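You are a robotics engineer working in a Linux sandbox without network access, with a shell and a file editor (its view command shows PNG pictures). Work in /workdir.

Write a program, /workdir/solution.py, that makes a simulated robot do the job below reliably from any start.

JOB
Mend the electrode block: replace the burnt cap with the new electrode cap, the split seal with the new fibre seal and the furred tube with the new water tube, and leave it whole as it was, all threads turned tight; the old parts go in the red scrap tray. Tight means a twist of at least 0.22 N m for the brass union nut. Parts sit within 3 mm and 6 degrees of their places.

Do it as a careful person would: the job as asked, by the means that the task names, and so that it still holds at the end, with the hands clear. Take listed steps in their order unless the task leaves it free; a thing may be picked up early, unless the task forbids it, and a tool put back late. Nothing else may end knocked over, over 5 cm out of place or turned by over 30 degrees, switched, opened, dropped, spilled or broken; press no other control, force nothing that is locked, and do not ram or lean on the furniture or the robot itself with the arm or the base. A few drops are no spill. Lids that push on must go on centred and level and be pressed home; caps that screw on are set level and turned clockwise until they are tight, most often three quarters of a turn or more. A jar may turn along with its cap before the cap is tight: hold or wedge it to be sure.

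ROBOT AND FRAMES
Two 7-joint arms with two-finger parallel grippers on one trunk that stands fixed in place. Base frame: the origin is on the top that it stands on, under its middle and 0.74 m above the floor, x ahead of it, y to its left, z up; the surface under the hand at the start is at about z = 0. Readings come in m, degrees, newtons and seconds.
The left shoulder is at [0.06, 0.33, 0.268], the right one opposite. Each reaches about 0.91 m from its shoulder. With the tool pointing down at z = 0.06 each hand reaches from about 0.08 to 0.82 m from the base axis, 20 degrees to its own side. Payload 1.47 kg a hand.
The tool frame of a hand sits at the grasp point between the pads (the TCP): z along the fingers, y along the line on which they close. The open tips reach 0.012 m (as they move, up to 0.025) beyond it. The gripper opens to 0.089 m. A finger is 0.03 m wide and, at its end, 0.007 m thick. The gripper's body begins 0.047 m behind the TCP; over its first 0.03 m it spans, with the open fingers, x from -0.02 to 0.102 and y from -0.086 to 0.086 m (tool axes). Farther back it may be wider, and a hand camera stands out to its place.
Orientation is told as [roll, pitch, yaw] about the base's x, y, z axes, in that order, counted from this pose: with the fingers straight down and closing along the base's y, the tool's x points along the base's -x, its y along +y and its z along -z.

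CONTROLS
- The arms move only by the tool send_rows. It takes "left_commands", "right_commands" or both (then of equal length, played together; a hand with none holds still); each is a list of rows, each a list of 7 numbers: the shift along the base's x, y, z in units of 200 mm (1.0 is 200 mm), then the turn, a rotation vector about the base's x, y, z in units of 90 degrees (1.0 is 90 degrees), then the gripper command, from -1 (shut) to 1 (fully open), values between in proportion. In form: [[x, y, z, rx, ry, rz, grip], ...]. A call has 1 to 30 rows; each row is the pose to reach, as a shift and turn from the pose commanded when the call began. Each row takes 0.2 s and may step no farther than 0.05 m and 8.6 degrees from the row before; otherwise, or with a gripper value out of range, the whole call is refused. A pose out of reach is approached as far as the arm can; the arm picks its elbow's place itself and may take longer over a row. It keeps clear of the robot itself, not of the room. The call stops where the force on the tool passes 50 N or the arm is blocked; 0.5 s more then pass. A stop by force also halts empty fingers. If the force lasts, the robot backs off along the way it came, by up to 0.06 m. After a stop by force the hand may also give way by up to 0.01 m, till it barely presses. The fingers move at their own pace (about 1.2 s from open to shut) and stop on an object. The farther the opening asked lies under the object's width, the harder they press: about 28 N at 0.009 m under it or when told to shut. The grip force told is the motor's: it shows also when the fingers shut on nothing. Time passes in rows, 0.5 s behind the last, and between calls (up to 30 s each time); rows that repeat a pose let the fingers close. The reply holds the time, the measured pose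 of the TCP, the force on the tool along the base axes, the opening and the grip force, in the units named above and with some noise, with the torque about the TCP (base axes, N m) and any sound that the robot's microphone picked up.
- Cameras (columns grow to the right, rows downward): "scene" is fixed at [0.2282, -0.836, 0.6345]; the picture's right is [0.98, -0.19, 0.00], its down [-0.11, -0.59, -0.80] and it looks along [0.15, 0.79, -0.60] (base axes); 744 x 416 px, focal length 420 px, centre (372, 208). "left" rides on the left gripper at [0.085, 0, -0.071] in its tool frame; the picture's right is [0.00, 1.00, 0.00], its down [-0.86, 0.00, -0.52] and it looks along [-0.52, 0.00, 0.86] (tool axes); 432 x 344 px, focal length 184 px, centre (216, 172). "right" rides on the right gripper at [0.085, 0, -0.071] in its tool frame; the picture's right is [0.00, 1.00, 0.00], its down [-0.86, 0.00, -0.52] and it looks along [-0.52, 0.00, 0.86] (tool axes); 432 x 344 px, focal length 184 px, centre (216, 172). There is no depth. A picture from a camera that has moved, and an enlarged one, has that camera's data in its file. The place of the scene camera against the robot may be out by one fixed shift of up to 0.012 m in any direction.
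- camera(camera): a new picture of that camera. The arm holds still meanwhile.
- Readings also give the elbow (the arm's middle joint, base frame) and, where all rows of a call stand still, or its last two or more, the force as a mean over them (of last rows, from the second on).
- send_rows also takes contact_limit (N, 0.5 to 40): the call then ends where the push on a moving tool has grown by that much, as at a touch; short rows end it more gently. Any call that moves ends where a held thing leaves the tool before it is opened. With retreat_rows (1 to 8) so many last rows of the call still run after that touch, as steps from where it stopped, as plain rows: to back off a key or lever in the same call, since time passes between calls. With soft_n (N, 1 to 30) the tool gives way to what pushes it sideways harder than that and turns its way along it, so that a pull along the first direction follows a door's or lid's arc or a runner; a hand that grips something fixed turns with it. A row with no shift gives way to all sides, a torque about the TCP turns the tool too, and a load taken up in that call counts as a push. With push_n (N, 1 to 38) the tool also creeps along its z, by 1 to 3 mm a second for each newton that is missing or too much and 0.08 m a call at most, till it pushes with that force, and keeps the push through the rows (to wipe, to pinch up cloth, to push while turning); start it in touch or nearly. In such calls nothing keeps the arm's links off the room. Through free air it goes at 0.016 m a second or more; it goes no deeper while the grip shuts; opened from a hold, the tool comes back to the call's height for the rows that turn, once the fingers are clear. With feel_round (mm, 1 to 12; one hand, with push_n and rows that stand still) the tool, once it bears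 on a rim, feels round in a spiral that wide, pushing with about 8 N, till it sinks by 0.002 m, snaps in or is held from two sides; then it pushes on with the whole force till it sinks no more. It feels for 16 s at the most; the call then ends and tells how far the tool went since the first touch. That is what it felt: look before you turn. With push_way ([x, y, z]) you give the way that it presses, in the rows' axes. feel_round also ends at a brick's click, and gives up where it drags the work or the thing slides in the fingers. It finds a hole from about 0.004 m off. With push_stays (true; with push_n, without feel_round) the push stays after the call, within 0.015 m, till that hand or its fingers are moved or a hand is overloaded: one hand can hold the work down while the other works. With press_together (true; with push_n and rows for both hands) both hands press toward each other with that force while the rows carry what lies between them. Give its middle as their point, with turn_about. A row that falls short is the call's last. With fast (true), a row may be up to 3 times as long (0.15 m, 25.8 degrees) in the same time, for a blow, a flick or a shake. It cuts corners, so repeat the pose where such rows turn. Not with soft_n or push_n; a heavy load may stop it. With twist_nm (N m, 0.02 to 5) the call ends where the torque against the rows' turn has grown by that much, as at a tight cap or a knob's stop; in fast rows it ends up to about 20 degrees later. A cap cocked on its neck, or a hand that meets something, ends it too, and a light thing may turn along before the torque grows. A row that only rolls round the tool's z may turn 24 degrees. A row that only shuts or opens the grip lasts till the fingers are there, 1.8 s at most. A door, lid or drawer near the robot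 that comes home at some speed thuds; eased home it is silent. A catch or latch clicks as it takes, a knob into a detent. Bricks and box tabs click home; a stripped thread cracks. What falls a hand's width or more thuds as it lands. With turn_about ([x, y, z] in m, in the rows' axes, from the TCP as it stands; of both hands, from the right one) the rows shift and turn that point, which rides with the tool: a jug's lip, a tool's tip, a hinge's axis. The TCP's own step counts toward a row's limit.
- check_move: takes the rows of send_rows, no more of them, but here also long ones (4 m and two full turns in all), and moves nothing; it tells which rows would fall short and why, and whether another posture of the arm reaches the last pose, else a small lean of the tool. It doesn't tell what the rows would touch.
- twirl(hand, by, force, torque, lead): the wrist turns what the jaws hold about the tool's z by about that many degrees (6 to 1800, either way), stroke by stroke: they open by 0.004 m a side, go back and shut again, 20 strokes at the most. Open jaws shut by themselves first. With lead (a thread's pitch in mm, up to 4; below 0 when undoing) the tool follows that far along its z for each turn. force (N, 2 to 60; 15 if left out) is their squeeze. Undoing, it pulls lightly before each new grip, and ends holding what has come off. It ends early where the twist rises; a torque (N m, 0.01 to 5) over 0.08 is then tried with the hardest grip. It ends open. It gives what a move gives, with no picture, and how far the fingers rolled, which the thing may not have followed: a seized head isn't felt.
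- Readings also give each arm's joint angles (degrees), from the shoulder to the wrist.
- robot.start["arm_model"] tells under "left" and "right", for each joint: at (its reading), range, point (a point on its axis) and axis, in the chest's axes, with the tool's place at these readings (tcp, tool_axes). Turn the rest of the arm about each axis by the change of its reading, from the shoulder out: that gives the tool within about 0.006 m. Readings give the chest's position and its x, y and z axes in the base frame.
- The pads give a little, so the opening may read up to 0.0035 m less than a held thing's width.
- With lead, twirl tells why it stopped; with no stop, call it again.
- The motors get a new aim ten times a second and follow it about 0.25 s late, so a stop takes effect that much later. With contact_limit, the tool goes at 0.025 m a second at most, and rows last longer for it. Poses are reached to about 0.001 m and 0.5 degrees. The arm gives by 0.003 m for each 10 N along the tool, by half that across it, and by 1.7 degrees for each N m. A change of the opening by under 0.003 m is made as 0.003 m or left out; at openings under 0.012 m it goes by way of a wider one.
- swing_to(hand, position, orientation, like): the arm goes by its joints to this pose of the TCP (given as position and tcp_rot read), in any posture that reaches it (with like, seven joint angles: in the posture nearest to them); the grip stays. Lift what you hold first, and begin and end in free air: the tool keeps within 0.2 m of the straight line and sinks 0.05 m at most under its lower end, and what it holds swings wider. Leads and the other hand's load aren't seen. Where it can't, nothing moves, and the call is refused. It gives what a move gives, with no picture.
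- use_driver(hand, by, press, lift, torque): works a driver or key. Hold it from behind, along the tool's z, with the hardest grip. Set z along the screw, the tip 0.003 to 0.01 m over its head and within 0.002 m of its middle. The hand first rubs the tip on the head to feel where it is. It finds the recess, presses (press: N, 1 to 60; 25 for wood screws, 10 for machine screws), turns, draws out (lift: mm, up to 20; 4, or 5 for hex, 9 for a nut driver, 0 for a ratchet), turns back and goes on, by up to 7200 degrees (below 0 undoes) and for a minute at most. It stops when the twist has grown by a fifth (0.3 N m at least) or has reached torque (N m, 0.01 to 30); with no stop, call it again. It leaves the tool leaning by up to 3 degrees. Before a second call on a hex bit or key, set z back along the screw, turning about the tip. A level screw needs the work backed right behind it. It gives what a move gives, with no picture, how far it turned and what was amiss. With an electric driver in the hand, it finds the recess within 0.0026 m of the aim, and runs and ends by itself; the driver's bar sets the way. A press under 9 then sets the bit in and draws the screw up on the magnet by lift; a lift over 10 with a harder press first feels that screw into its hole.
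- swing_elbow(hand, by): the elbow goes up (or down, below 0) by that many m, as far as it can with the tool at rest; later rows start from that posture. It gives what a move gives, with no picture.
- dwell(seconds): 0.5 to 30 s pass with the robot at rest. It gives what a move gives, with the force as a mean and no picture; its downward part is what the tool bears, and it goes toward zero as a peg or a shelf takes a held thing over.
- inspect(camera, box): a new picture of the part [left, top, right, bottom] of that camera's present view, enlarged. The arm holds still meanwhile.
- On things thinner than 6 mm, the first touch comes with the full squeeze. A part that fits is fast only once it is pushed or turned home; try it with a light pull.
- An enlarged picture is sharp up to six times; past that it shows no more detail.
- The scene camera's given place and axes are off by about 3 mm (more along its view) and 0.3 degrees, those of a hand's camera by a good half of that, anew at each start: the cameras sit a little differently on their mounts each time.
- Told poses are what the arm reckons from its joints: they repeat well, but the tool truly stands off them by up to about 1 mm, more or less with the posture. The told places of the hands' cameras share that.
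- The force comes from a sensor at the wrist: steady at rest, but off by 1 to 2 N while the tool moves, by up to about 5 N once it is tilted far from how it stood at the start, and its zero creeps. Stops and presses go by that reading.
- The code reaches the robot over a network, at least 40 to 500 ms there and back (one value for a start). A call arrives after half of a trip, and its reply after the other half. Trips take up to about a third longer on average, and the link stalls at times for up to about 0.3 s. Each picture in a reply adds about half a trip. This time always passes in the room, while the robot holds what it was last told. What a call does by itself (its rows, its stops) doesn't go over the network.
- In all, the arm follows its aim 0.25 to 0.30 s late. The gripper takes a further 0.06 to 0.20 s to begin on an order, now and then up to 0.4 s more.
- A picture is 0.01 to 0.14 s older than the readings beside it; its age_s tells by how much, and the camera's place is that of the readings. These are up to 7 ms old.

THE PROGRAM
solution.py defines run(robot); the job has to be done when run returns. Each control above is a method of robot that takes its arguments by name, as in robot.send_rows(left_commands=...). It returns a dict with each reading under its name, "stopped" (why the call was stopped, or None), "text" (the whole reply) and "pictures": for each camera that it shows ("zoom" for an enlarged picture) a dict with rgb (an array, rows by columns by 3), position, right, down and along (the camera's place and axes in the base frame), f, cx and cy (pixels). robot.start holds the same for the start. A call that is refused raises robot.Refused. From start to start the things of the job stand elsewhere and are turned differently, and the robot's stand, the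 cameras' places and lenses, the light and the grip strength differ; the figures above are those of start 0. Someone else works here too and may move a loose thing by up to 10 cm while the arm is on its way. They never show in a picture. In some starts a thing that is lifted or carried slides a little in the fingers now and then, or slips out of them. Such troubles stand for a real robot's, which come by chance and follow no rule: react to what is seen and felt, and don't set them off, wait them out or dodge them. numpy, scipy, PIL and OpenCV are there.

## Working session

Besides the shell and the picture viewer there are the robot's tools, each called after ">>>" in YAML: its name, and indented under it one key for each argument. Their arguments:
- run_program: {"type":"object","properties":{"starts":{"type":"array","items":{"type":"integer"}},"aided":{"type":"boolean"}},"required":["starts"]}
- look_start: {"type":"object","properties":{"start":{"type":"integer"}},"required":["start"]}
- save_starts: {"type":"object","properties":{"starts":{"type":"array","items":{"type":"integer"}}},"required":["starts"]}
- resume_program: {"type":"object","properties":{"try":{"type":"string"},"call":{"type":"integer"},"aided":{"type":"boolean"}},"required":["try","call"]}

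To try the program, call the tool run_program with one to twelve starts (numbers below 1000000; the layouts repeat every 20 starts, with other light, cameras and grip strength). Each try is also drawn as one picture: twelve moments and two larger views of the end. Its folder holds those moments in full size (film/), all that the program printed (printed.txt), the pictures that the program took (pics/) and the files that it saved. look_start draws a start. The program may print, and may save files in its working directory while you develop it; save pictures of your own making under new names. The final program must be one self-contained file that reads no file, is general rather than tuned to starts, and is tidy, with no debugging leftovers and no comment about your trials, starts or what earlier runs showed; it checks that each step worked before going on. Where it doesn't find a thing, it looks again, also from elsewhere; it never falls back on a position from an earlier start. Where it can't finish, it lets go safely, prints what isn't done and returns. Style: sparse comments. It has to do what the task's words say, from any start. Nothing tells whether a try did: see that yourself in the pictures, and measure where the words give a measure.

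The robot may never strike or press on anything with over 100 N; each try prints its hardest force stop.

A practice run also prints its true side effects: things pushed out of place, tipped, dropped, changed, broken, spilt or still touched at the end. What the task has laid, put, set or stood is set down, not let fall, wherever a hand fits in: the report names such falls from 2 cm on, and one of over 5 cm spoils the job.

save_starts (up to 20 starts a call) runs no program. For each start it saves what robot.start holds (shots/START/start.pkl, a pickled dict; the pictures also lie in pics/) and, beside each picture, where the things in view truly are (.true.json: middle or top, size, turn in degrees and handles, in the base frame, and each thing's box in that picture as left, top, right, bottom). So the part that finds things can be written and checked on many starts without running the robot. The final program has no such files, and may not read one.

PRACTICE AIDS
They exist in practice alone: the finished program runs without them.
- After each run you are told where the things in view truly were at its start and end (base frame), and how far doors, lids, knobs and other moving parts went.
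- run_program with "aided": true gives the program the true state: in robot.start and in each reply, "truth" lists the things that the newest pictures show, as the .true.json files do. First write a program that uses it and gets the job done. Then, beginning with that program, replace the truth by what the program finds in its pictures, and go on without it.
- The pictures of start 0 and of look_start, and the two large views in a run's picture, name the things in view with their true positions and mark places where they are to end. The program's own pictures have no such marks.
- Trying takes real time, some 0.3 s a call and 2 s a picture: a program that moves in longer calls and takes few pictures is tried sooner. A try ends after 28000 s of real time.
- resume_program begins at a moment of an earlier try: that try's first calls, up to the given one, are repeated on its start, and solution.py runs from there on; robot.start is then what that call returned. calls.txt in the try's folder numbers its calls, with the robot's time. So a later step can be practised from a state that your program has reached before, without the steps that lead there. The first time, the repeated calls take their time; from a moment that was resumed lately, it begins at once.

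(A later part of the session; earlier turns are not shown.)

View /workdir/tmp/a.png

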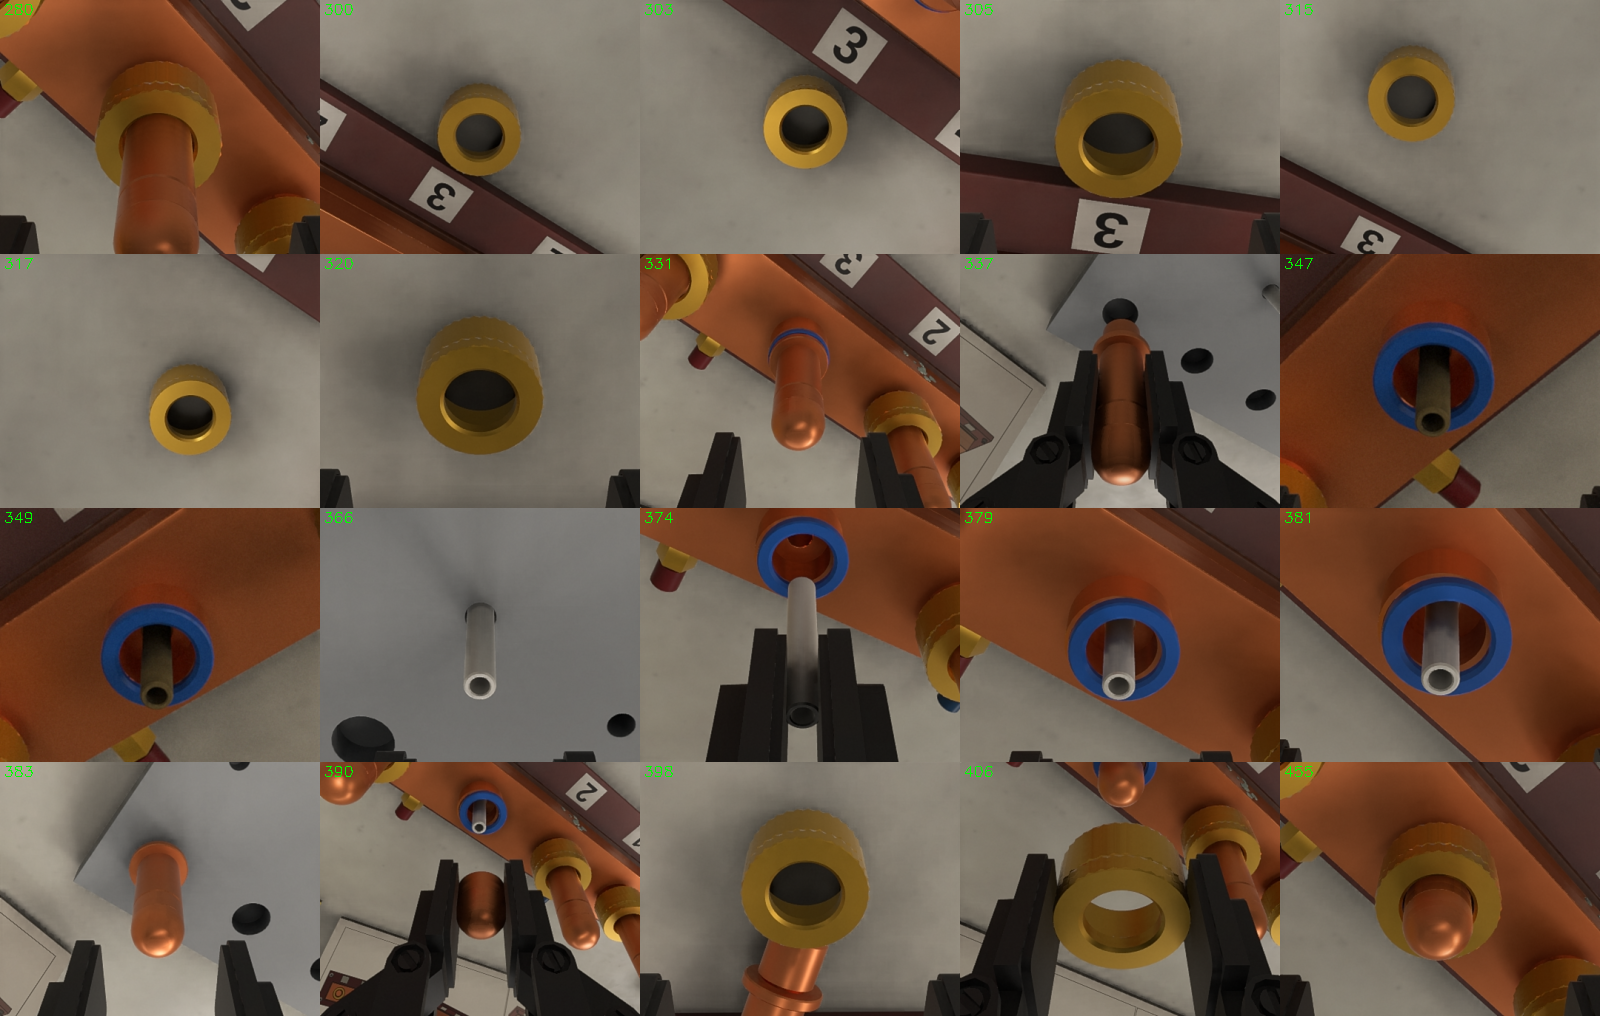

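```bash
cd /workdir; sed -n 260,400p src/p1_arm.py; cat src/p2_shapes.py
```

```text
            foot = origin + axis * shape.high / 2 - up * shape.depth(aligning(up, UP) @ axis)
            if (CAMERA_CORNER - foot) @ up > 0.006:
                return foot, up
            up = unit(up - 0.03 * UP)

    def travel(self, p, R):
        """Goes to the pose over the top of everything."""
        here, rise, over = (self.p, self.R), (self.aloft(self.p), self.R), (self.aloft(p), R)
        if apart(p, self.p) < 0.02 and self.askew(R) < 17:
            stopped = self.move(p, R, 0.025)
        elif self.joints[5] < 0 or not self.held and self.p[2] > 0.25 and abs(self.azimuth(p) - self.azimuth(self.p)) > 45:
            stopped = self.swing_down(p, R)
        else:
            self.straighten()
            stopped = self.follow(self.line(here, rise, 0.025) + self.arc(rise, over) + self.line(over, (p, R), 0.03))
        if not stopped and not self.at(p, R) and np.linalg.norm(self.p - p) < 0.015:
            stopped = self.move(p, R)
        if not stopped and not self.at(p, R):
            log('NOTE', 'short', self.p * 1000, p * 1000, self.joints)  # dev
            stopped = self.swing_down(p, R)
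        if stopped or not self.at(p, R):
            raise Unreachable(f"the {self.side} arm did not get to {np.round(p, 3)}")
        self.straighten()

    def swing_down(self, p, R):
        over = self.aloft(p)
        self.swing(over + UP * max(0.23 - over[2], 0.04 if self.held else 0), R)
        return self.follow(self.line((self.p, self.R), (over, R), 0.03) + self.line((over, R), (p, R), 0.03))

    def at(self, p, R):
        return np.linalg.norm(self.p - p) < 0.006 and self.askew(R) < 3

    def askew(self, R):
        return np.degrees(Rotation.from_matrix(R @ self.R.T).magnitude())

    def settle(self, target, R, point=(0, 0, 0), within=0.0005):
        """Brings a point of the tool exactly to the target."""
        for _ in range(4):
            aim = R if self.askew(R) > 0.7 else self.R
            if aim is self.R and np.abs(target - self.p - aim @ point).max() < within:
                return
            self.move(target - aim @ point, aim)

    def feel(self, shift, limit=3.0, step=0.003):
        """Moves until something is touched and tells whether it was."""
        return self.move(self.p + shift, step=step, contact_limit=limit)

    def press(self, force, rows=8, **options):
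        self.send([STILL] * rows, push_n=force, push_way=[0, 0, -1], **options)

    def contact(self):
        """The spot where the hand bears on something, as the torque under a light push tells it."""
        self.move(self.p + UP * 0.002)
        idle = self.torque
        self.press(6)
        return self.p + np.cross(UP, self.torque - idle) / 6

    def roll(self, degrees, rise=0.0, opening=None, **options):
        """Turns the tool about its own axis, counter-clockwise seen from above, once the jaws are set."""
        count, back = int(abs(degrees) / 23) + 1, -self.R[:, 2]
        steps = [(back * rise * t, back * degrees * t) for t in np.arange(1, count + 1) / count]
        if opening is not None:
            self.opening, steps = opening, [STILL] + steps
        return self.send(steps, **options)

    def roll_to(self, wrist, **options):
        return self.roll(self.sign * (wrist - self.wound()), **options)

    def idle_twist(self):
        self.call("dwell", seconds=0.5)
        return self.torque[2]

    def jaws(self, opening):
        self.opening = opening
        self.send([STILL])

    def look(self, point=None, radius=0.03):
        """A wide picture, or an enlarged one of what lies within the radius of a point."""
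        if point is None:
            return View(self.robot.camera(camera=self.side)["pictures"][self.side], self, self.first_view.white)
        view = self.first_view
        p, R, _ = view.hand
        point = p + R @ self.R.T @ (point - self.p)
        size = np.array(view.rgb.shape[1::-1])
        half = size * np.clip(view.f * radius / ((point - view.eye) @ view.axes[2]) / size[1], 1 / 12, 1 / 2)
        middle = np.clip(view.project(point), half, size - half)
        box = np.round(np.r_[middle - half, middle + half]).astype(int).tolist()
        return View(self.robot.inspect(camera=self.side, box=box)["pictures"]["zoom"], self, view.white)


def raised(outline, height):
    return [(c[0], c[1] + height, *c[2:]) for c in outline]


DOME = [(2.7 + 7.05 * np.cos(a), 13 + 9 * np.sin(a), 0) for a in np.radians(np.arange(0, 91, 2))]
CAP_OUTLINE = [(7.3, 0.8), (8.4, 0), (10, 0), (10, 8.8, 0), (9.75, 9), *DOME, (0, 22), (0, 8.5), (7.2, 8.5)]
SHANK_OUTLINE = [(6, 0), (8.6, 0, 0), (9.4, 0.8), (9.4, 18, 0), (13.2, 18, 0), (14, 18.8), (14, 21.2), (13.2, 22),
                 (10, 22), (10, 57.2), (9.2, 58, 0), (0, 58), (0, 40), (6, 40, 0)]
NUT_OUTLINE = [(16.2, 0), (19, 0), (19, 16, 0), (18.6, 22), (11.8, 22), (10.8, 20.8), (10.8, 17), (16.2, 17, 0)]
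SEAL_OUTLINE = [(11.2, 0), (14.2, 0), (15, 0.8), (15, 3.2), (14.2, 4), (11.2, 4), (10.3, 3.1), (10.3, 0.9)]
TUBE_OUTLINE = [(2.5, 0), (3.6, 0, 0), (4, 0.4), (4, 51.6, 0), (3.6, 52), (2.8, 52), (2.5, 51.7, 0)]

# Grip is where the fingertips end over the underside, seat the underside's height in the block, and entry
# the height over the seat at which the part is still clear.
Kind = namedtuple("Kind", "shape width grip squeeze seat entry reversible", defaults=[False])
CAP = Kind(Shape([CAP_OUTLINE]), 0.02, 0.002, 0.0, 0.106, 0.012)
SHANK = Kind(Shape([SHANK_OUTLINE, raised(CAP_OUTLINE, 58)]), 0.02, 0.0346, 0.0, 0.048, 0.037)
NUT = Kind(Shape([NUT_OUTLINE]), 0.038, 0.01, 0.0, 0.054, 0.07)
SEAL = Kind(Shape([SEAL_OUTLINE]), 0.03, -0.001, 0.025, 0.062, 0.023, True)
TUBE = Kind(Shape([TUBE_OUTLINE]), 0.008, 0.038, 0.0, 0.03, 0.038, True)
THREAD_LENGTH, THREAD_PITCH = 0.0065, 0.002

HOLE = Shape([[(11, 0, 0), (10.25, 0), (10.25, -1, 0)]], screens=[[(10.25, 0), (10.25, -1), (14, -1), (14, 0)]])
ELECTRODE = Shape([raised(NUT_OUTLINE, 54), raised(SHANK_OUTLINE, 48), raised(CAP_OUTLINE, 106)],
                  screens=[[(0, 46), (15, 46), (15, 66), (0, 66)]])
```

```bash
cd /workdir; cat src/p2_fit.py; cat tmp/lib.py; cat src/dev_hook.py; cat build.sh
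```

```text
BLURS = 0.0005, 0.0003, 0.00018, 0.00012


class Shape:
    """A turned part, or a stack of them, given by counter-clockwise outlines of (radius, height) corners in mm.

    A corner with a third entry draws no edge of its own. Screens only hide what is behind them.
    """
    CELL = 0.0001

    def __init__(self, outlines, screens=()):
        self.rings = np.array([c for o in outlines for c in o if len(c) == 2 and c[0] > 0]) / 1000
        solids = [np.array([c[:2] for c in o], float) for o in (*outlines, *screens)]
        walls = []
        for outline in solids[:len(outlines)]:
            for a, b in zip(outline, outline[1:]):
                count = round(np.linalg.norm(b - a) / 0.8) or 1
                if b[1] > a[1]:
                    walls += [[*(a + (b - a) * (k + 0.5) / count) / 1000, *unit(b - a)[::-1] * [1, -1]] for k in range(count)]
        self.walls = np.reshape(walls, (-1, 4))
        self.corners = np.vstack(solids) / 1000
        self.low, (self.radius, self.high) = self.corners[:, 1].min(), self.corners.max(axis=0)
        solid = np.zeros((int((self.high - self.low) / self.CELL) + 9, int(self.radius / self.CELL) + 5), np.uint8)
        for s in solids:
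            cv2.fillPoly(solid, [np.round((s / 1000 - [0, self.low]) / self.CELL + [0, 4]).astype(np.int32)], 1)
        self.solid = cv2.erode(solid, np.ones((5, 5), np.uint8)).astype(bool)
        cloud = np.random.default_rng(0).uniform([-self.radius, -self.radius, self.low], [self.radius, self.radius, self.high], (1500, 3))
        self.cloud = cloud[self.inside(cloud)]

    def body(self, origin, axis):
        """Points all through the part."""
        return origin + self.cloud @ aligning(UP, axis + [1e-6, 0, 0]).T

    def depth(self, axis):
        """How far the part reaches below its middle."""
        return axis[2] * self.high / 2 + np.max(self.corners @ [np.hypot(*axis[:2]), -axis[2]])

    def inside(self, local):
        column = np.hypot(local[..., 0], local[..., 1]) / self.CELL
        row = (local[..., 2] - self.low) / self.CELL + 4
        return self.solid[np.clip(np.round(row).astype(int), 0, len(self.solid) - 1),
                          np.clip(np.round(column).astype(int), 0, self.solid.shape[1] - 1)]

    def contour(self, origin, axis, eye):
        """The edge points that can be seen from the eye, each with the normal of its plane of sight."""
        across = eye - origin - (eye - origin) @ axis * axis + 1e-9 * np.cross(axis, [0.6, 0.8, 0.0])
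        frame = np.array([unit(across), np.cross(axis, unit(across)), axis])
        eye = frame @ (eye - origin)
        points, normals = [], []
        for r, h in self.rings:
            a = np.linspace(0, 2 * np.pi, max(24, int(2 * np.pi * r / 0.0008)), endpoint=False)
            ring = np.c_[r * np.cos(a), r * np.sin(a), np.full_like(a, h)]
            points.append(ring)
            normals.append(unit(np.cross(np.c_[-np.sin(a), np.cos(a), 0 * a], eye - ring)))
        r, h, outward, upward = self.walls.T
        cosine = (r - upward / outward * (eye[2] - h)) / eye[0]
        r, h, outward, upward, cosine = (v[np.abs(cosine) < 1] for v in (r, h, outward, upward, cosine))
        for side in (-1, 1):
            out = np.c_[cosine, side * np.sqrt(1 - cosine ** 2), 0 * r]
            points.append(out * r[:, None] + np.outer(h, UP))
            normals.append(out * outward[:, None] + np.outer(upward, UP))
        points, normals = np.vstack(points), np.vstack(normals)
        ray = points[:, None] + unit(eye - points)[:, None] * np.geomspace(0.0003, 0.09, 70)[:, None]
        seen = ~self.inside(ray).any(axis=1)
        return origin + points[seen] @ frame, normals[seen] @ frame


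class View:
    """A picture from a hand, with the pose of its camera and of the fingers."""

    def __init__(self, picture, arm, white=None):
        self.rgb = picture["rgb"]
        axes = Rotation.from_matrix(np.array([picture[k] for k in ("right", "down", "along")])).as_matrix()
        self.eye, self.axes = picture["position"] + arm.R @ arm.mount[:3], axes @ turned(arm.R @ arm.mount[3:]).T
        self.f, self.centre = picture["f"], np.array([picture["cx"], picture["cy"]]) - 0.5
        self.hand, self.earlier = (arm.p, arm.R, arm.width), None
        self.smooth = cv2.GaussianBlur(self.rgb.astype(np.float32), (0, 0), 0.7)
        self.white = self.table_colour() if white is None else white
        self.hsv = cv2.cvtColor(self.smooth / self.white, cv2.COLOR_RGB2HSV)
        self.tones = self.smooth @ np.array([[0.33, 1.0, 0.45], [0.33, -1.0, 0.45], [0.33, 0.0, -0.9]], np.float32)

    def table_colour(self):
        upper = self.smooth[:len(self.smooth) * 3 // 5].reshape(-1, 3)
        grey = (np.ptp(upper, axis=1) < 0.3 * upper.max(axis=1)) & (upper.max(axis=1) > 50)
        return np.median(upper[grey], axis=0)

    def project(self, points):
        local = (points - self.eye) @ self.axes.T
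        return self.centre + self.f * local[..., :2] / np.maximum(local[..., 2:], 1e-4)

    def ground(self, pixels, z):
        """Where the rays through these pixels meet the level plane at z."""
        rays = ((pixels - self.centre) / self.f) @ self.axes[:2] + self.axes[2]
        return self.eye + rays * ((z - self.eye[2]) / np.minimum(rays[..., 2:], -1e-3))

    def shows(self, points, margin=3):
        """Which points lie in the picture and are not hidden by the hand."""
        pixels = self.project(points)
        shown = np.all((pixels > margin) & (pixels < np.array(self.rgb.shape[1::-1]) - 1 - margin), axis=-1)
        p, R, width = self.hand
        local, eye = (points - p) @ R, (self.eye - p) @ R
        for x in (0.015, 0.008, 0.0, -0.015):
            share = (x - eye[0]) / np.minimum(local[..., 0] - eye[0], -1e-6)
            y, z = (eye[k] + share * (local[..., k] - eye[k]) for k in (1, 2))
            back = tip_reach(width) - z
            shown &= ~((share < 1.05) & (back > 0) & (np.abs(y) > width / 2 - 0.0004)
                       & (np.abs(y) < width / 2 + 0.009 + 0.75 * back))
        return shown & (local[..., 2] - eye[2] > 0.3 * (eye[0] - local[..., 0]))

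    def sample(self, image, pixels):
        pixels = pixels.astype(np.float32)
        return cv2.remap(image, pixels[..., 0], pixels[..., 1], cv2.INTER_LINEAR, borderMode=cv2.BORDER_REPLICATE)

    def share(self, colour, points):
        """How many of the points that can be seen have this colour; glare counts for any bright one."""
        columns, rows = np.round(self.project(points[self.shows(points)])).astype(int).T
        hsv = self.hsv[rows, columns]
        glare = (self.smooth[rows, columns].max(axis=1) > 230) & (hsv[:, 1] > 0.2) & (colour.value[1] > 1)
        return np.sum(colour(hsv) | glare) / max(len(hsv), 1)

    def changed(self):
        """Where the picture differs from the earlier one from the same place."""
        near = np.ones((3, 3))
        old = self.earlier.smooth * np.median(self.smooth / (self.earlier.smooth + 0.1), axis=(0, 1))
        beyond = np.maximum(self.smooth - cv2.dilate(old, near), cv2.erode(old, near) - self.smooth)
        return beyond.max(axis=2) > 4 + 0.06 * old.mean(axis=2)

    def blobs(self, mask, z):
        """The patches of a mask that lie wholly in the picture, laid onto the level plane at z."""
        found = []
        for outline in cv2.findContours(mask.astype(np.uint8), cv2.RETR_EXTERNAL, cv2.CHAIN_APPROX_NONE)[0]:
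            outline = outline[:, 0]
            if outline.min() < 1 or np.any(outline.max(axis=0) > np.array(mask.shape[::-1]) - 2):
                continue
            ground = self.ground(outline, z)
            middle, (a, b), angle = cv2.minAreaRect(ground[:, :2].astype(np.float32))
            pixel = (ground[0] - self.eye) @ self.axes[2] / self.f
            if apart(middle, self.eye) < 1.6 * (self.eye[2] - z):
                found.append(Blob(at_height(middle, z), max(a, b) + pixel, min(a, b) + pixel, angle + 90 * (a < b)))
        return found

    def edges(self, points, normals, offsets):
        """How strong an edge lies at each offset along each point's normal, from 0 to 1."""
        along = unit(np.cross(normals, points - self.eye))
        lines = points[:, None] + normals[:, None] * offsets[:, None]
        pixel = np.linalg.norm(points.mean(axis=0) - self.eye) / self.f
        profile = np.mean([self.sample(self.tones, self.project(lines + along[:, None] * s * pixel))
                           for s in (-2.4, -1.2, 0, 1.2, 2.4)], axis=0)
        pitch = (offsets[1] - offsets[0]) / pixel
        slope = ndimage.gaussian_filter1d(profile, max(0.8 / pitch, 0.6), axis=1, order=1, mode="nearest") / pitch
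        light = ndimage.uniform_filter1d(profile[..., 0], 31, axis=1, mode="nearest")
        return np.linalg.norm(slope, axis=2) / (light + 14)


def freedoms(shifts=(), turns=(), pivot=(0, 0, 0)):
    """Ways in which a thing may be off, each as large as is likely: rows of a shift and a turn about the origin."""
    return np.array([np.r_[s, 0, 0, 0] for s in shifts] + [np.r_[np.cross(pivot, t), t] for t in turns])


class Sighting:
    """A shape as it is expected in a view; what lies under the floor is hidden."""
    STEP = 0.00008

    def __init__(self, shape, view, origin, axis, ways, floor=-1.0):
        self.shape, self.view, self.origin, self.axis, self.ways, self.floor = shape, view, origin, axis, ways, floor

    def pose(self, amounts):
        shift, turn = np.split(amounts @ self.ways, 2)
        return self.origin + shift + np.cross(turn, self.origin), turned(turn) @ self.axis

    def measure(self, amounts, reach):
        """Edge strengths across the expected contour, and how the contour moves with the amounts."""
        points, normals = self.shape.contour(*self.pose(amounts), self.view.eye)
        shown = self.view.shows(points) & (points[:, 2] > self.floor)
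        points, normals = points[shown], normals[shown]
        if len(points) < 20:
            raise Trouble("a part is out of view")
        offsets = np.arange(-reach, reach + 1e-6, self.STEP)
        return self.view.edges(points, normals, offsets), offsets, np.c_[normals, np.cross(points, normals)] @ self.ways.T

    def likeness(self, amounts, colour):
        """For each row of amounts, how well the shape meets the edges and the colour in the view."""
        view, (shift, turn) = self.view, np.split((amounts @ self.ways)[:, None], 2, axis=2)
        points, normals = self.shape.contour(self.origin, self.axis, view.eye)
        shown, body = points[:, 2] > self.floor, self.shape.body(self.origin, self.axis)
        points, normals, every = points[shown], normals[shown], shown.sum() // 90 + 1

        def seen(image, points):
            return view.sample(image, view.project(points + shift + np.cross(turn, points)))
        a, b = (seen(view.tones, points[::every] + normals[::every] * side) for side in (-0.0012, 0.0012))
        contrast = np.linalg.norm(a - b, axis=2) / ((a + b)[..., 0] / 2 + 14)
        tint = colour(seen(view.hsv, body[body[:, 2] > self.floor][:40]))
        return np.mean(contrast / (contrast + 0.12), axis=1) + 0.4 * tint.mean(axis=1)


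def search(sighting, span, count):
    """The amounts, within the span and for the first so many ways, at which most edges are met."""
    amounts = np.zeros(len(sighting.ways))
    strength, offsets, moves = sighting.measure(amounts, span * np.sqrt(count) + 0.001)
    sizes = np.abs(moves[:, :count]).max(axis=0)
    strength = strength / (strength + 0.05)
    steps = np.arange(-span, span + 1e-6, max(0.0003, span / (40 if count < 3 else 12)))
    strength = ndimage.gaussian_filter1d(ndimage.maximum_filter1d(strength, 3, axis=1), 2, axis=1)
    grid = np.stack(np.meshgrid(*[steps] * count), axis=-1).reshape(-1, count) / sizes
    index = np.round((grid @ moves[:, :count].T - offsets[0]) / Sighting.STEP).astype(int)
    scores = strength[np.arange(len(moves)), np.clip(index, 0, len(offsets) - 1)].mean(axis=1)
    amounts[:count] = grid[np.argmax(scores)]
    return amounts


def refine(sightings, amounts, blurs=BLURS):
    """Pulls the contours onto the nearest edges; also gives the share of the contour that lies on edges."""
    for blur in blurs:
        strength, offsets, moves = zip(*(s.measure(amounts, 0.0016) for s in sightings))
        strength, offsets, moves = np.vstack(strength), offsets[0], np.vstack(moves)
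        before, here, after = strength[:, :-2], strength[:, 1:-1], strength[:, 2:]
        peaks = (here > before) & (here >= after)
        places = offsets[1:-1] + Sighting.STEP * peaks * (before - after) / np.minimum(2 * (before + after - 2 * here), -1e-9)
        worth = peaks * here ** 2 / (here ** 2 + 0.035 ** 2)
        change = np.zeros_like(amounts)
        for _ in range(12):
            weights = worth * np.exp(-0.5 * ((places - (moves @ change)[:, None]) / blur) ** 2)
            weights /= weights.sum(axis=1, keepdims=True) + 0.3
            trust = weights.sum(axis=1)
            noise = (4 * blur) ** 2
            change = np.linalg.solve((moves.T * trust) @ moves / noise + np.eye(len(amounts)),
                                     moves.T @ (weights * places).sum(axis=1) / noise - amounts)
        amounts = amounts + change
    return amounts, float(np.mean(trust > 0.4))


def locate(shape, views, origin, axis, floor=-1.0, lift=0.0003):
    """Fits a shape that rests within some millimetres of this pose."""
    ways = freedoms(np.diag([0.01, 0.01, lift]), [0.05 * UP], origin + axis * shape.high / 2)
    sightings = [Sighting(shape, view, origin, axis, ways, floor) for view in views]
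    amounts, quality = refine(sightings, np.mean([search(s, 0.008, 2) for s in sightings], axis=0))
    log('locate', sightings[0].pose(amounts)[0] * 1000, 'off', (sightings[0].pose(amounts)[0] - origin) * 1000, 'q', round(quality, 2))  # dev
    return Fit(*sightings[0].pose(amounts), quality)
import pickle, glob, types, sys
import numpy as np
np.set_printoptions(precision=2, suppress=True, linewidth=200)
LOUD = [False]
def log(*a):
    if LOUD[0]: print(*a)
SRC = __import__('os').environ.get('SRC', 'src')
for f in ('p1_arm', 'p2_fit', 'p2_shapes', 'p3_find', 'p4_work', 'p5_job'): exec(open(f'/workdir/{SRC}/{f}.py').read())
def pic(folder, n):
    return pickle.load(open(glob.glob(f'/workdir/runs/{folder}/{n:03d}_*.pkl')[0], 'rb'))
def view(folder, n):
    p = pic(folder, n)
    return View(p, types.SimpleNamespace(p=p['p'], R=p['R'], width=p['width'], mount=p['mount']), p['white'])
def bench(folder):
    s, h, sh, tray, _, _ = pickle.load(open(f'/workdir/runs/{folder}/bench.pkl', 'rb'))
    return Bench(s, h, sh, Blob(*tray))
PARTS = {'burnt cap': (CAP, BURNT), 'new cap': (CAP, COPPER), 'cap': (CAP, COPPER), 'nut': (NUT, BRASS), 'shank': (SHANK, COPPER), 'seal': (SEAL, BLUE),
         'split seal': (SEAL, BROWN), 'tube': (TUBE, STEEL), 'furred tube': (TUBE, OLIVE)}
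def part(name): return Part(name, *PARTS[name], worn=name.split()[0] in ('burnt', 'split', 'furred'))


import pickle, sys
np.set_printoptions(precision=2, suppress=True, linewidth=200)
DEV = dict(n=0, truth=None, clock=0, calls=0)
_look, _read = Arm.look, Arm.read
def look(self, point=None, radius=0.03):
    v = _look(self, point, radius)
    name = sys._getframe(1).f_code.co_name
    if name.startswith('<') or name == 'picture': name = sys._getframe(2).f_code.co_name
    r = DEV['reply']; pic = r['pictures']['zoom' if point is not None else self.side]
    pickle.dump(dict(pic, name=name, side=self.side, p=self.p, R=self.R, width=self.width, truth=r.get('truth'), P=point, joints=self.joints,
                     mount=self.mount, white=v.white, held=self.held and self.held.name, grasp=self.grasp, call=DEV['calls']), open(f"{DEV['n']:03d}_{name}.pkl", 'wb'))
    DEV['n'] += 1; DEV['truth'] = r.get('truth')
    return v
Arm.look = look
def log(*a):
    line = ' '.join(map(str, (f"[{DEV['clock']:.0f}s c{DEV['calls']} p{DEV['n'] - 1}]", *a)))
    open('log.txt', 'a').write(line + '\n')
    if str(a[0]) in ('SLIP', 'NOTE') or DEV.get('loud'): print(line[:260])
class Spy:
    def __init__(self, robot): self.r, self.start, self.Refused = robot, robot.start, robot.Refused
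    def __getattr__(self, name):
        def call(**k):
            DEV['calls'] += 1
            r = DEV['reply'] = getattr(self.r, name)(**k)
            if name == "check_move": return r
            DEV['clock'] = r.get('clock', DEV['clock'])
            extra = [l[:200] for l in r['text'].split('\n') if l.startswith('heard') or 'short' in l or 'left the tool' in l or 'blocked' in l]
            if extra: log(name, extra)
            side = k.get('hand') or k.get('camera') or ('left' if 'left_commands' in k else 'right')
            rows = k.get(side + '_commands')
            g = lambda n: np.array(r[f'{side}_{n}'], float)
            if name not in ('camera', 'inspect'): open('moves.txt', 'a').write(' '.join(map(str, (DEV['calls'], f"{DEV['clock']:.1f}", side[0], sys._getframe(2).f_code.co_name + '<' + sys._getframe(3).f_code.co_name + '<' + sys._getframe(4).f_code.co_name + '<' + sys._getframe(5).f_code.co_name,
                (len(rows), np.array(rows[-1][:3]) * 200) if rows else name, {a: b for a, b in k.items() if 'commands' not in a and a not in ('like', 'position', 'orientation', 'hand')}, '->', g('position') * 1000, g('tcp_rot'), 'F', g('wrist_force'), 'w', g('gripper_width'), g('grip_force'), 'j', g('joint angles').round().astype(int), (r['stopped'] or '')[:90]))).replace('array', '') + '\n')
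            return r
        return call
_run = run
def run(robot):
    if 'arm_model' not in robot.start: robot.start['arm_model'] = pickle.load(open('/workdir/shots/0/start.pkl', 'rb'))['arm_model']
    DEV['start'] = robot.start
    pickle.dump(dict(robot.start), open('start.pickle', 'wb'))
    _run(Spy(robot))
_survey = Worker.survey
def survey(self):
    _survey(self); b = self.bench
    pickle.dump((b.sockets, b.holes, b.small_holes, tuple(b.tray), None, None), open('bench.pkl', 'wb'))
Worker.survey = survey
#!/bin/sh
# build.sh [dev]: joins the parts into solution.py
cd /workdir
if [ "$1" = dev ]; then cat src/p1_arm.py src/p2_fit.py src/p2_shapes.py src/p3_find.py src/p4_work.py src/p5_job.py $2 src/dev_hook.py > solution.py
else cat src/p1_arm.py src/p2_fit.py src/p2_shapes.py src/p3_find.py src/p4_work.py src/p5_job.py | grep -v '# dev$' > solution.py; fi
python -m pyflakes solution.py 2>/dev/null || python -m py_compile solution.py
```

```bash
cd /workdir; cat src/p3_find.py
```

```text
class Colour(namedtuple("Colour", "hue spread saturation value")):
    """A range of colours, with the table taken as white."""

    def __call__(self, hsv):
        hue, saturation, value = np.moveaxis(hsv, -1, 0)
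        return ((np.abs(wrap(hue - self.hue)) <= self.spread) & (self.saturation[0] <= saturation)
                & (saturation <= self.saturation[1]) & (self.value[0] <= value) & (value <= self.value[1]))


COPPER = Colour(20, 8, (0.36, 1), (0.45, 9))
BRASS = Colour(39, 8, (0.55, 1), (0.35, 9))
RED = Colour(0, 9, (0.5, 1), (0.4, 9))
SHADED_RED = RED._replace(value=(0.12, 9))
BLUE = Colour(220, 15, (0.3, 1), (0.25, 9))
BURNT = Colour(15, 25, (0.12, 0.6), (0.05, 0.6))
BROWN = Colour(15, 11, (0.24, 0.62), (0.22, 0.78))
OLIVE = Colour(40, 13, (0.28, 0.68), (0.15, 0.78))
STEEL = Colour(0, 180, (0, 0.22), (0.3, 9))

SOCKET_PITCH, HOLE_PITCH = 0.07, 0.06
BOARD_TOP, BAR_TOP, HOLE_FLOOR, TRAY_RIM, TRAY_FLOOR = 0.018, 0.026, 0.006, 0.036, 0.004
TRAY_SIZE = 0.162, 0.122


def rows_of_four(points, pitch, slack):
    """Evenly spaced rows among the points, each from left to right."""
    for a, b in combinations(sorted(points, key=lambda p: -p[1]), 2):
        if abs(apart(a, b) - 3 * pitch) < 1.5 * slack:
            row = np.array([min(points, key=lambda p: apart(p, a + (b - a) * t)) for t in np.arange(4) / 3])
            even = row.mean(axis=0) + np.outer(np.arange(4) - 1.5, unit(b - a)) * pitch
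            if np.abs(row - even).max() < slack:
                yield even


def find_sockets(view):
    nuts = [b.middle for b in view.blobs(BRASS(view.hsv), 0.069) if 0.026 < b.length < 0.07 and b.width > 0.012]
    for row in rows_of_four(nuts, SOCKET_PITCH, 0.01):
        if np.sum(COPPER(view.sample(view.hsv, view.project(row + UP * 0.03)[None]))) >= 3:
            yield row * [1, 1, 0]


def shade(view):
    """The brightness of each pixel against that of its surroundings."""
    grey = view.tones[..., 0]
    return grey / (cv2.medianBlur(grey.astype(np.uint8), 31) + 1.0)


def find_board(view):
    """The parts board's row of big holes, and its small holes with the least empty one first."""
    shades = shade(view)
    holes = [b.middle for b in view.blobs((shades < 0.66) & (view.hsv[..., 1] < 0.35), BOARD_TOP)
             if 0.015 < b.width and b.length < 0.028]
    darkest = ndimage.minimum_filter(shades, 3)
    for row in rows_of_four(holes, HOLE_PITCH, 0.004):
        inward = np.cross(UP, row[1] - row[0])
        sides = [(view.sample(darkest, view.project(small)[None])[0], small) for small in (row + inward, row - inward)]
        dark, small = min(sides, key=lambda side: np.sort(side[0])[1])
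        if np.sort(dark)[1] < 0.8 and view.shows(small).all():
            yield row, small[np.argsort(-dark)]


def find_tray(view):
    red = cv2.morphologyEx(RED(view.hsv).astype(np.uint8), cv2.MORPH_CLOSE, np.ones((3, 3)))
    for blob in view.blobs(red, TRAY_RIM - 0.004):
        if -0.012 < blob.length - TRAY_SIZE[0] < 0.035 and -0.012 < blob.width - TRAY_SIZE[1] < 0.035:
            yield blob


def distinct(guesses):
    """Scored guesses at a middle and an axis, the best first, without those that are much like a better one."""
    kept = []
    for guess in sorted(guesses, key=lambda guess: -guess[0]):
        if all(guess[2] @ axis < 0.93 or np.linalg.norm(guess[1] - middle) > 0.006 for _, middle, axis in kept):
            kept.append(guess)
    return kept


class Part:
    """Origin is the middle of its lower end, places are where it may stand, missed the ways in which a grip failed."""

    def __init__(self, name, kind, colour, places=(), worn=False):
        self.name, self.kind, self.colour, self.places, self.worn = name, kind, colour, list(places), worn
        self.shape, self.width = kind.shape, kind.width
        self.origin, self.axis, self.fallen, self.missed = None, UP, False, []

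    def middle(self):
        return self.origin + self.axis * self.shape.high / 2

    def top(self):
        return self.middle()[2] + self.shape.depth(-self.axis)

    def hold(self):
        """The point of its axis by which it is taken."""
        return self.origin + self.axis * self.kind.grip if self.axis[2] > 0.8 else self.middle()

    def bite(self, tips, R):
        """The height down to which the pads cover it."""
        return tips[2] - min(0.016, self.shape.high / 2) * abs(R[2, 0])

    def follow(self, arm):
        self.origin, self.axis = arm.p + arm.R @ arm.grasp[0], arm.R @ arm.grasp[1]

    def solid(self):
        return self.middle(), bearing(self.axis), np.hypot(*self.axis[:2]) * self.shape.high / 2, 0, self.shape.radius, self.top()


class Bench:
    """What stands on the table, as rounded boxes: middle, heading, half length, half width, rounding and top."""

    def __init__(self, sockets, holes, small_holes, tray):
        self.sockets, self.tray = sockets, tray
        self.move_board(holes, small_holes)
        self.loose, self.open, self.measured = set(), None, set()

    def correct(self, index, place):
        """Takes in the measured place of a socket; those not yet measured move into line with it."""
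        self.sockets[index] = place
        self.measured.add(index)
        first, last = min(self.measured), max(self.measured)
        if first < last:
            step = unit((self.sockets[last] - self.sockets[first]) * [1, 1, 0]) * SOCKET_PITCH
            for other in {0, 1, 2, 3} - self.measured:
                self.sockets[other] = place + step * (other - index)

    def move_board(self, holes, small_holes):
        self.holes, self.small_holes = holes, small_holes
        self.inward = unit(small_holes.mean(axis=0) - holes.mean(axis=0))

    def move_tray(self, tray):
        """Takes in the place of the tray; if it has been moved, so has what lies in it."""
        turn = turned(UP * np.radians(wrap(2 * (tray.heading - self.tray.heading)) / 2))
        for part in self.loose:
            if part.worn and apart(tray.middle, self.tray.middle) > 0.01:
                part.origin, part.axis = tray.middle + turn @ (part.origin - self.tray.middle), turn @ part.axis
        self.tray = tray

    def behind(self, along, back):
        """A point counted from the middle of the block."""
        row = unit(self.sockets[0] - self.sockets[3])
        return self.sockets.mean(axis=0) + row * along + np.cross(row, UP) * back

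    def floors(self):
        row, inward = bearing(self.sockets[0] - self.sockets[3]), bearing(self.inward)
        return [(self.behind(0, -0.008), row, 0.163, 0.054, 0, 0.012), (self.behind(0, 0), row, 0.137, 0.03, 0, 0.046),
                (self.holes.mean(axis=0) + 0.09 * self.inward, inward, 0.125, 0.12, 0, BOARD_TOP),
                (self.tray.middle, self.tray.heading, TRAY_SIZE[0] / 2, TRAY_SIZE[1] / 2, 0, TRAY_FLOOR),
                *((hole + 0.18 * self.inward, inward, 0.018, 0.006, 0.003, BAR_TOP) for hole in self.holes),
                *((socket, 0, 0, 0, 0.015, SEAL.seat) for socket in self.sockets)]

    def walls(self):
        sides = [(self.tray.heading + 90 * k, TRAY_SIZE[k % 2] / 2, TRAY_SIZE[1 - k % 2] / 2) for k in range(4)]
        return [(self.tray.middle + heading(along) * out, along + 90, half, 0, 0.003, TRAY_RIM) for along, out, half in sides]

    def obstacles(self):
        solids = [(self.behind(along, 0.044), 0, 0.008, 0, 0.008, 0.038) for along in (-0.06, 0.06)]
        solids += [(np.zeros(3), 0, 0, 0, 0.03, 1.0), (np.zeros(3), 0, 0, 0, 0.06, 0.05)]
        solids += [(socket, 0, 0, 0, *size) for index, socket in enumerate(self.sockets) if index != self.open
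                   for size in ((0.019, 0.076), (0.01, 0.128))]
        return solids + self.walls() + [part.solid() for part in self.loose]

    @staticmethod
    def aside(points, solid):
        middle, along, length, width, rounding, _ = solid
        local = np.abs((points - middle) @ np.transpose([heading(along), heading(along + 90)]))
        return np.maximum(np.linalg.norm(np.maximum(local - [length, width], 0), axis=-1) - rounding, 0)

    def level(self, points):
        """The height of what a thing would rest on here."""
        return np.max([floor[5] * (self.aside(points, floor) == 0) for floor in self.floors()], axis=0)

    def distances(self, points):
        """From each point to each solid."""
        return np.stack([np.hypot(self.aside(points, solid), np.maximum(points[..., 2] - solid[5], 0))
                         for solid in self.floors() + self.obstacles()], axis=-1)

    def crowding(self, p, R, opening, limbs):
        """How close the hand and the limbs come to things, the table and the signs that lean at the back."""
        tip, side = tip_reach(opening), opening / 2
        balls = np.array([(x, y * s, z, r) for s in (-1, 1) for x, y, z, r in (
            (-0.01, side + 0.004, tip - 0.005, 0.005), (0.01, side + 0.004, tip - 0.005, 0.005),
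            (0, side + 0.008, tip - 0.028, 0.012), (0, side + 0.016, -0.025, 0.018), (0, side + 0.02, -0.06, 0.024),
            (0, 0.02, -0.095, 0.04), (0.08, 0.006, -0.071, 0.025), (0, 0, -0.16, 0.05), (0, 0, -0.25, 0.055))])
        middles, sizes = np.hsplit(np.vstack([np.c_[p + balls[:, :3] @ R.T, balls[:, 3]], *limbs]), [3])
        back = max(self.sockets[:, 0].max() + 0.11, p[0] + 0.035) + 0.4 * middles[:, 2] - middles[:, 0]
        room = np.c_[self.distances(middles), back, middles[:, 2] + 0.017] - sizes
        return np.sum(np.maximum(0.02 - room, 0) ** 2) / 0.02 ** 2

    def foothold(self, part, R):
        """Where the fingertips go to grip the part, and how far apart.

        Beside a step or a thing they move over, open less widely, or else end higher.
        """
        aim, along, overs = part.hold(), R[:, 0], [0, 0.005, -0.005, 0.009, -0.009]
        others = [solid for solid in self.obstacles() if self.aside(aim, solid) > 0]
        if part.axis[2] < 0.8:
            aim = aim + R[:, 2] * ([-0.005, -0.005, 0.007] if part.shape.high > 0.04 else 0.007)
        if abs(part.axis[2]) < 0.8 and part.kind is TUBE:
            along, overs = part.axis, [0, 0.007, -0.007, 0.015, -0.015, 0.026, -0.026]
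        if abs(part.axis[2]) < 0.8 and part.kind is SHANK:  # The pads must stay off its collar.
            along, overs = part.axis, [0.008, 0.016] if R[:, 2] @ part.axis > 0.2 else [0, 0.008, 0.016]
        options = []
        for gap, over in product((0.008, 0.003 + 0.015 * abs(R[:, 1] @ part.axis)), overs):
            span = part.width / 2 + gap + 0.007
            section = [(y, 0) for y in np.linspace(-span, span, 15)]
            section += [(side * (span + back / 4), -back) for side, back in product((-1, 1), (0.006, 0.012, 0.024, 0.036))]
            fingers = np.array([(x, y, z) for x, (y, z) in product(np.linspace(-0.016, 0.016, 7), section)])
            tips = aim + unit(along * [1, 1, 0]) * over
            points, beside = tips + fingers @ R.T, np.abs(fingers[:, 1]) > part.width / 2 + 0.002
            levels = np.max([self.level(points) * beside] + [s[5] * (self.aside(points, s) < 0.001) for s in others], axis=0)
            rise = max(0, *(levels + 0.0004 - points[:, 2]))
            options.append((rise + abs(over) / 4 + 0.002 * (gap != 0.008), tips + UP * rise, part.width + 2 * gap))
            if options[0][0] < 0.001:
                break
        return min(options, key=lambda option: option[0])[1:]

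    def way_out(self, part, felt):
        """The way off the nearest wall, how far to keep the fingers over that way, and the shift that gives more room."""
        top, ways = at_height(part.middle(), part.top()), [heading(degrees) for degrees in range(0, 360, 5)]
        solids = [solid for solid in self.floors() + self.obstacles() + felt if solid[5] > part.middle()[2]]
        nearest = min(solids, key=lambda solid: self.aside(top, solid) + (solid[5] < top[2]))

        def gain(shift):
            room = self.room(top + np.outer(np.linspace(0, 1, 5), shift), solids)
            return room[-1] + 3 * room.min() - 0.5 * abs(shift @ part.axis)
        needed = 0.009 + np.clip(nearest[5] - top[2], 0, 0.032) / 4
        return (max(ways, key=lambda way: self.aside(top + 0.002 * way, nearest)),
                max(needed - max(self.aside(top, nearest) - 0.002, part.shape.radius), 0),
                max((way * length for way, length in product(ways, (0.006, 0.011, 0.016, 0.021))), key=gain))

    def fixes(self, part):
        """Whether the part stands in a socket or in a hole of the board."""
        return part.axis[2] > 0.8 and apart(part.origin, np.vstack([self.sockets, self.holes, self.small_holes])).min() < 0.006

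    def rim(self, part, origin, axis):
        """The height under which a tube is hidden if it leans in the open socket."""
        inside = self.open is not None and apart(origin, self.sockets[self.open]) < 0.018 and 0.04 < origin[2] < 0.058
        return SEAL.seat + SEAL.shape.high if part.kind is TUBE and inside and axis[2] > 0.6 else -1.0

    def room(self, spots, solids):
        return np.min([self.aside(spots, solid) for solid in solids], axis=0)

    def free_spots(self, arms):
        """The spots with most room on the bare table within easy reach of the arms."""
        x, y = np.meshgrid(np.arange(0.15, self.sockets[:, 0].min() - 0.02, 0.012), np.arange(-0.3, 0.55, 0.012))
        spots = np.c_[x.ravel(), y.ravel(), 0 * x.ravel()]
        for arm in arms:
            spots = spots[arm.reaches(spots) & (np.abs(arm.radius(spots) - 0.45) < 0.21)]
        room = self.room(spots, self.floors() + self.obstacles())
        return spots[room >= min(0.055, 0.8 * room.max())]

    def tray_spot(self, arm):
        """A free spot in the tray, on its far side if the near one is hard to reach."""
        middle, along = at_height(self.tray.middle, TRAY_FLOOR), self.tray.heading
        spots = np.array([middle + heading(along) * a + heading(along + 90) * b
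                          for a in np.linspace(-0.05, 0.05, 21) for b in np.linspace(-0.03, 0.03, 13)])
        reach = arm.radius(spots)
        return spots[np.argmax(20 * np.minimum(self.room(spots, self.obstacles()), 0.042) + reach + 4 * np.minimum(reach, NEAR))]

    def patches(self, view, part):
        """Where something of the part's colour and size lies; with an earlier view to go by, something new."""
        mask = part.colour(view.hsv)
        if view.earlier:
            mask &= view.changed()
        elif part.colour is STEEL:
            mask &= np.abs(shade(view) - 1) > 0.15
        mask = cv2.morphologyEx(mask.astype(np.uint8), cv2.MORPH_CLOSE, np.ones((3, 3)))
        size, found = np.hypot(part.shape.high, 2 * part.shape.radius), []
        for blob in view.blobs(mask, 0.02):
            sight = np.outer(np.linspace(0.3, -0.02, 81), unit(view.eye - blob.middle)) + blob.middle
            blocked = (self.distances(sight).min(axis=1) == 0) | (sight[:, 2] < 0.004)
            spot = sight[max(np.argmax(blocked) - 2, 0)] if blocked.any() else sight[-1]
            if (0.3 * size < blob.length < 1.7 * size and view.shows(spot) and self.room(spot, self.obstacles()) > 0.002
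                    and -0.03 < spot[0] < self.sockets[:, 0].max() + 0.24 and abs(spot[1]) < 0.8):
                found.append(spot)
        return found

    def recognise(self, part, views, spot):
        """The pose near the spot that best explains the views: standing, lying, upside down or caught on a socket."""
        shape, steps = part.shape, np.arange(-3, 3.1, 0.2)
        grid = np.array([(x, y, 0, 0, 0, 0) for x in steps for y in steps])
        headings = np.arange(0, 180 if part.kind.reversible else 360, 6 if shape.high > 0.04 else 15)
        tilted = [UP, *(unit(UP + 0.5 * heading(degrees)) for degrees in range(0, 360, 45))]
        overturned = [-axis for axis in tilted] + [unit(heading(degrees) - UP * 0.7) for degrees in range(0, 360, 30)]
        axes = [*tilted, *([] if part.kind.reversible else overturned), *map(heading, headings)]

        def sightings(middle, axis, lift=0.01):
            ways, origin = freedoms(np.diag([0.01, 0.01, lift]), 0.2 * np.eye(3), middle), middle - axis * shape.high / 2
            return [Sighting(shape, view, origin, axis, ways, self.rim(part, origin, axis)) for view in views]

        def best(middle, axis, amounts):
            pair = sightings(middle, axis)
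            sunk = np.maximum(self.level(middle) + min(part.width, shape.high) / 2 - middle[2] - 0.01 * amounts[:, 2], 0)
            scores = np.mean([s.likeness(amounts, part.colour) for s in pair], axis=0) - 20 * np.minimum(sunk, 0.005)
            origin, axis = pair[0].pose(amounts[np.argmax(scores)])
            return scores.max(), origin + axis * shape.high / 2, axis
        spots = spot + 0.01 * grid[:, :3]
        free = self.room(spots, self.obstacles()) > 0.003
        levels = self.level(spots)
        found = [best(at_height(spot, z + shape.depth(axis)), axis, grid[free & (levels == z)])
                 for z in set(levels[free]) for axis in axes]
        for kind, z, poses in ((NUT, 0.125, tilted + overturned), (TUBE, 0.072, tilted)):
            found += [best(at_height(socket, z), axis, grid / 3) for socket, axis in product(self.sockets, poses)
                      if part.kind is kind and apart(socket, spot) < 0.04]
        random = np.random.default_rng(0)
        for spread in (0.8, 0.4, 0.2):
            found = [best(middle, axis, np.vstack([np.zeros(6), random.normal(0, spread, (900, 6)) * [0.4, 0.4, 0.5, 1, 1, 1]]))
                     for _, middle, axis in distinct(found)[:10]]
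        fits = []
        for score, middle, axis in found:
            pair = sightings(middle, axis, 0.001)
            with suppress(Trouble):
                amounts, quality = refine(pair, np.zeros(6), (0.0008, *BLURS))
                fit = Fit(*pair[0].pose(amounts), (quality + score) / 2)
                body = shape.body(fit.origin, fit.axis)
                body = body[body[:, 2] > pair[0].floor]
                log('  hyp', round(quality, 2), round(score, 2), self.doubt(fit, body), False, *pair[0].pose(amounts), round(np.mean([view.share(part.colour, body) for view in views]), 2))  # dev
                if quality > 0.3 and np.mean([view.share(part.colour, body) for view in views]) > 0.45:
                    fits.append(fit._replace(quality=fit.quality - self.doubt(fit, body)))
        fit = max(fits, key=lambda fit: fit.quality, default=None)
        log('recognise', part.name, spot * 1000, fit and (fit.origin * 1000, fit.axis, fit.quality))  # dev
        if fit and fit.quality > 0.73:
            return self.stood(shape, fit) if abs(fit.axis[2]) > 0.99 else fit

    def doubt(self, fit, body):
        """How much speaks against a pose: being sunk into something, afloat, or tilted with nothing to lean on."""
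        lowest = body[:, 2].min()
        props = [solid for solid in self.floors() + self.obstacles() if solid[5] > lowest + 0.004]
        sunk = np.mean(body[:, 2] < self.level(body) - 0.003) > (0.3 if self.fixes(fit) else 0.15)
        afloat = min(self.distances(body).min(), lowest) > 0.004
        tilted = 0.5 < fit.axis[2] < 0.98 and self.room(body, props).min() > 0.004
        return sunk + 0.1 * (afloat or tilted)

    def stood(self, shape, fit):
        """Sets a nearly upright fit straight, and down onto a surface that it is just above."""
        axis = UP * np.sign(fit.axis[2])
        gaps = fit.origin[2] + min(axis[2], 0) * shape.high - self.level(shape.body(fit.origin, axis))
        return fit._replace(origin=fit.origin - UP * np.max(gaps[gaps < 0.003], initial=0), axis=axis)
```

```bash
cd /workdir; cp solution.py keep/final_v13.py; ./build.sh dev
```

```text
(no output)
```

>>> run_program:
  starts: [83]
  aided: true

```text
start 83: the program ran to its end; ended at 713 s after 381 calls; force stops 0; side effects: none; picture: runs/076_start83/film.png
truly, at the start (base frame, m): electrode shank middle [0.4, 0.105, 0.081], turned -90.0 degrees; fibre seal middle [0.244, 0.36, 0.028], turned -66.0 degrees; electrode shank middle [0.4, 0.035, 0.081], turned -90.0 degrees; water tube middle [0.38, 0.355, 0.032], turned -66.0 degrees; electrode shank middle [0.4, -0.035, 0.081], turned -90.0 degrees; electrode shank middle [0.4, -0.105, 0.081], turned -90.0 degrees; brass union nut middle [0.4, 0.105, 0.065], turned -90.0 degrees; electrode cap middle [0.308, -0.044, 0.011], turned 98.0 degrees; brass union nut middle [0.4, 0.035, 0.065], turned -90.0 degrees; electrode cap middle [0.4, 0.035, 0.117], turned -90.0 degrees; brass union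 nut middle [0.4, -0.035, 0.065], turned -90.0 degrees; electrode cap middle [0.4, -0.035, 0.117], turned -90.0 degrees; brass union nut middle [0.4, -0.105, 0.065], turned -90.0 degrees; electrode cap middle [0.4, -0.105, 0.117], turned -90.0 degrees; burnt cap middle [0.4, 0.105, 0.117], turned -90.0 degrees; scrap tray top [0.28, -0.272, 0.004], turned -104.0 degrees
truly, at the end (base frame, m): electrode shank middle [0.4, 0.105, 0.081], turned -90.0 degrees; fibre seal middle [0.4, 0.035, 0.064], turned 143.0 degrees; electrode shank middle [0.4, 0.035, 0.081], turned -101.0 degrees; water tube middle [0.4, -0.035, 0.056], turned -86.0 degrees; electrode shank middle [0.4, -0.036, 0.081], turned -99.0 degrees; electrode shank middle [0.4, -0.105, 0.081], turned -90.0 degrees; brass union nut middle [0.4, 0.105, 0.065], turned -90.0 degrees; electrode cap middle [0.4, 0.105, 0.117], turned 127.0 degrees; brass union nut middle [0.4, 0.035, 0.065], turned 131.0 degrees; electrode cap middle [0.4, 0.035, 0.117], turned -101.0 degrees; brass union nut middle [0.4, -0.035, 0.065], turned 101.0 degrees; electrode cap middle [0.4, -0.036, 0.117], turned -99.0 degrees; brass union nut middle [0.4, -0.105, 0.065], turned -90.0 degrees; electrode cap middle [0.4, -0.105, 0.117], turned -90.0 degrees; burnt cap middle [0.304, -0.242, 0.015], turned -137.0 degrees; scrap tray top [0.28, -0.272, 0.004], turned -104.0 degrees
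[474s c246 p48] NOTE lowered nut True [ 0.7  -0.08  5.3 ]
The block is mended.
```

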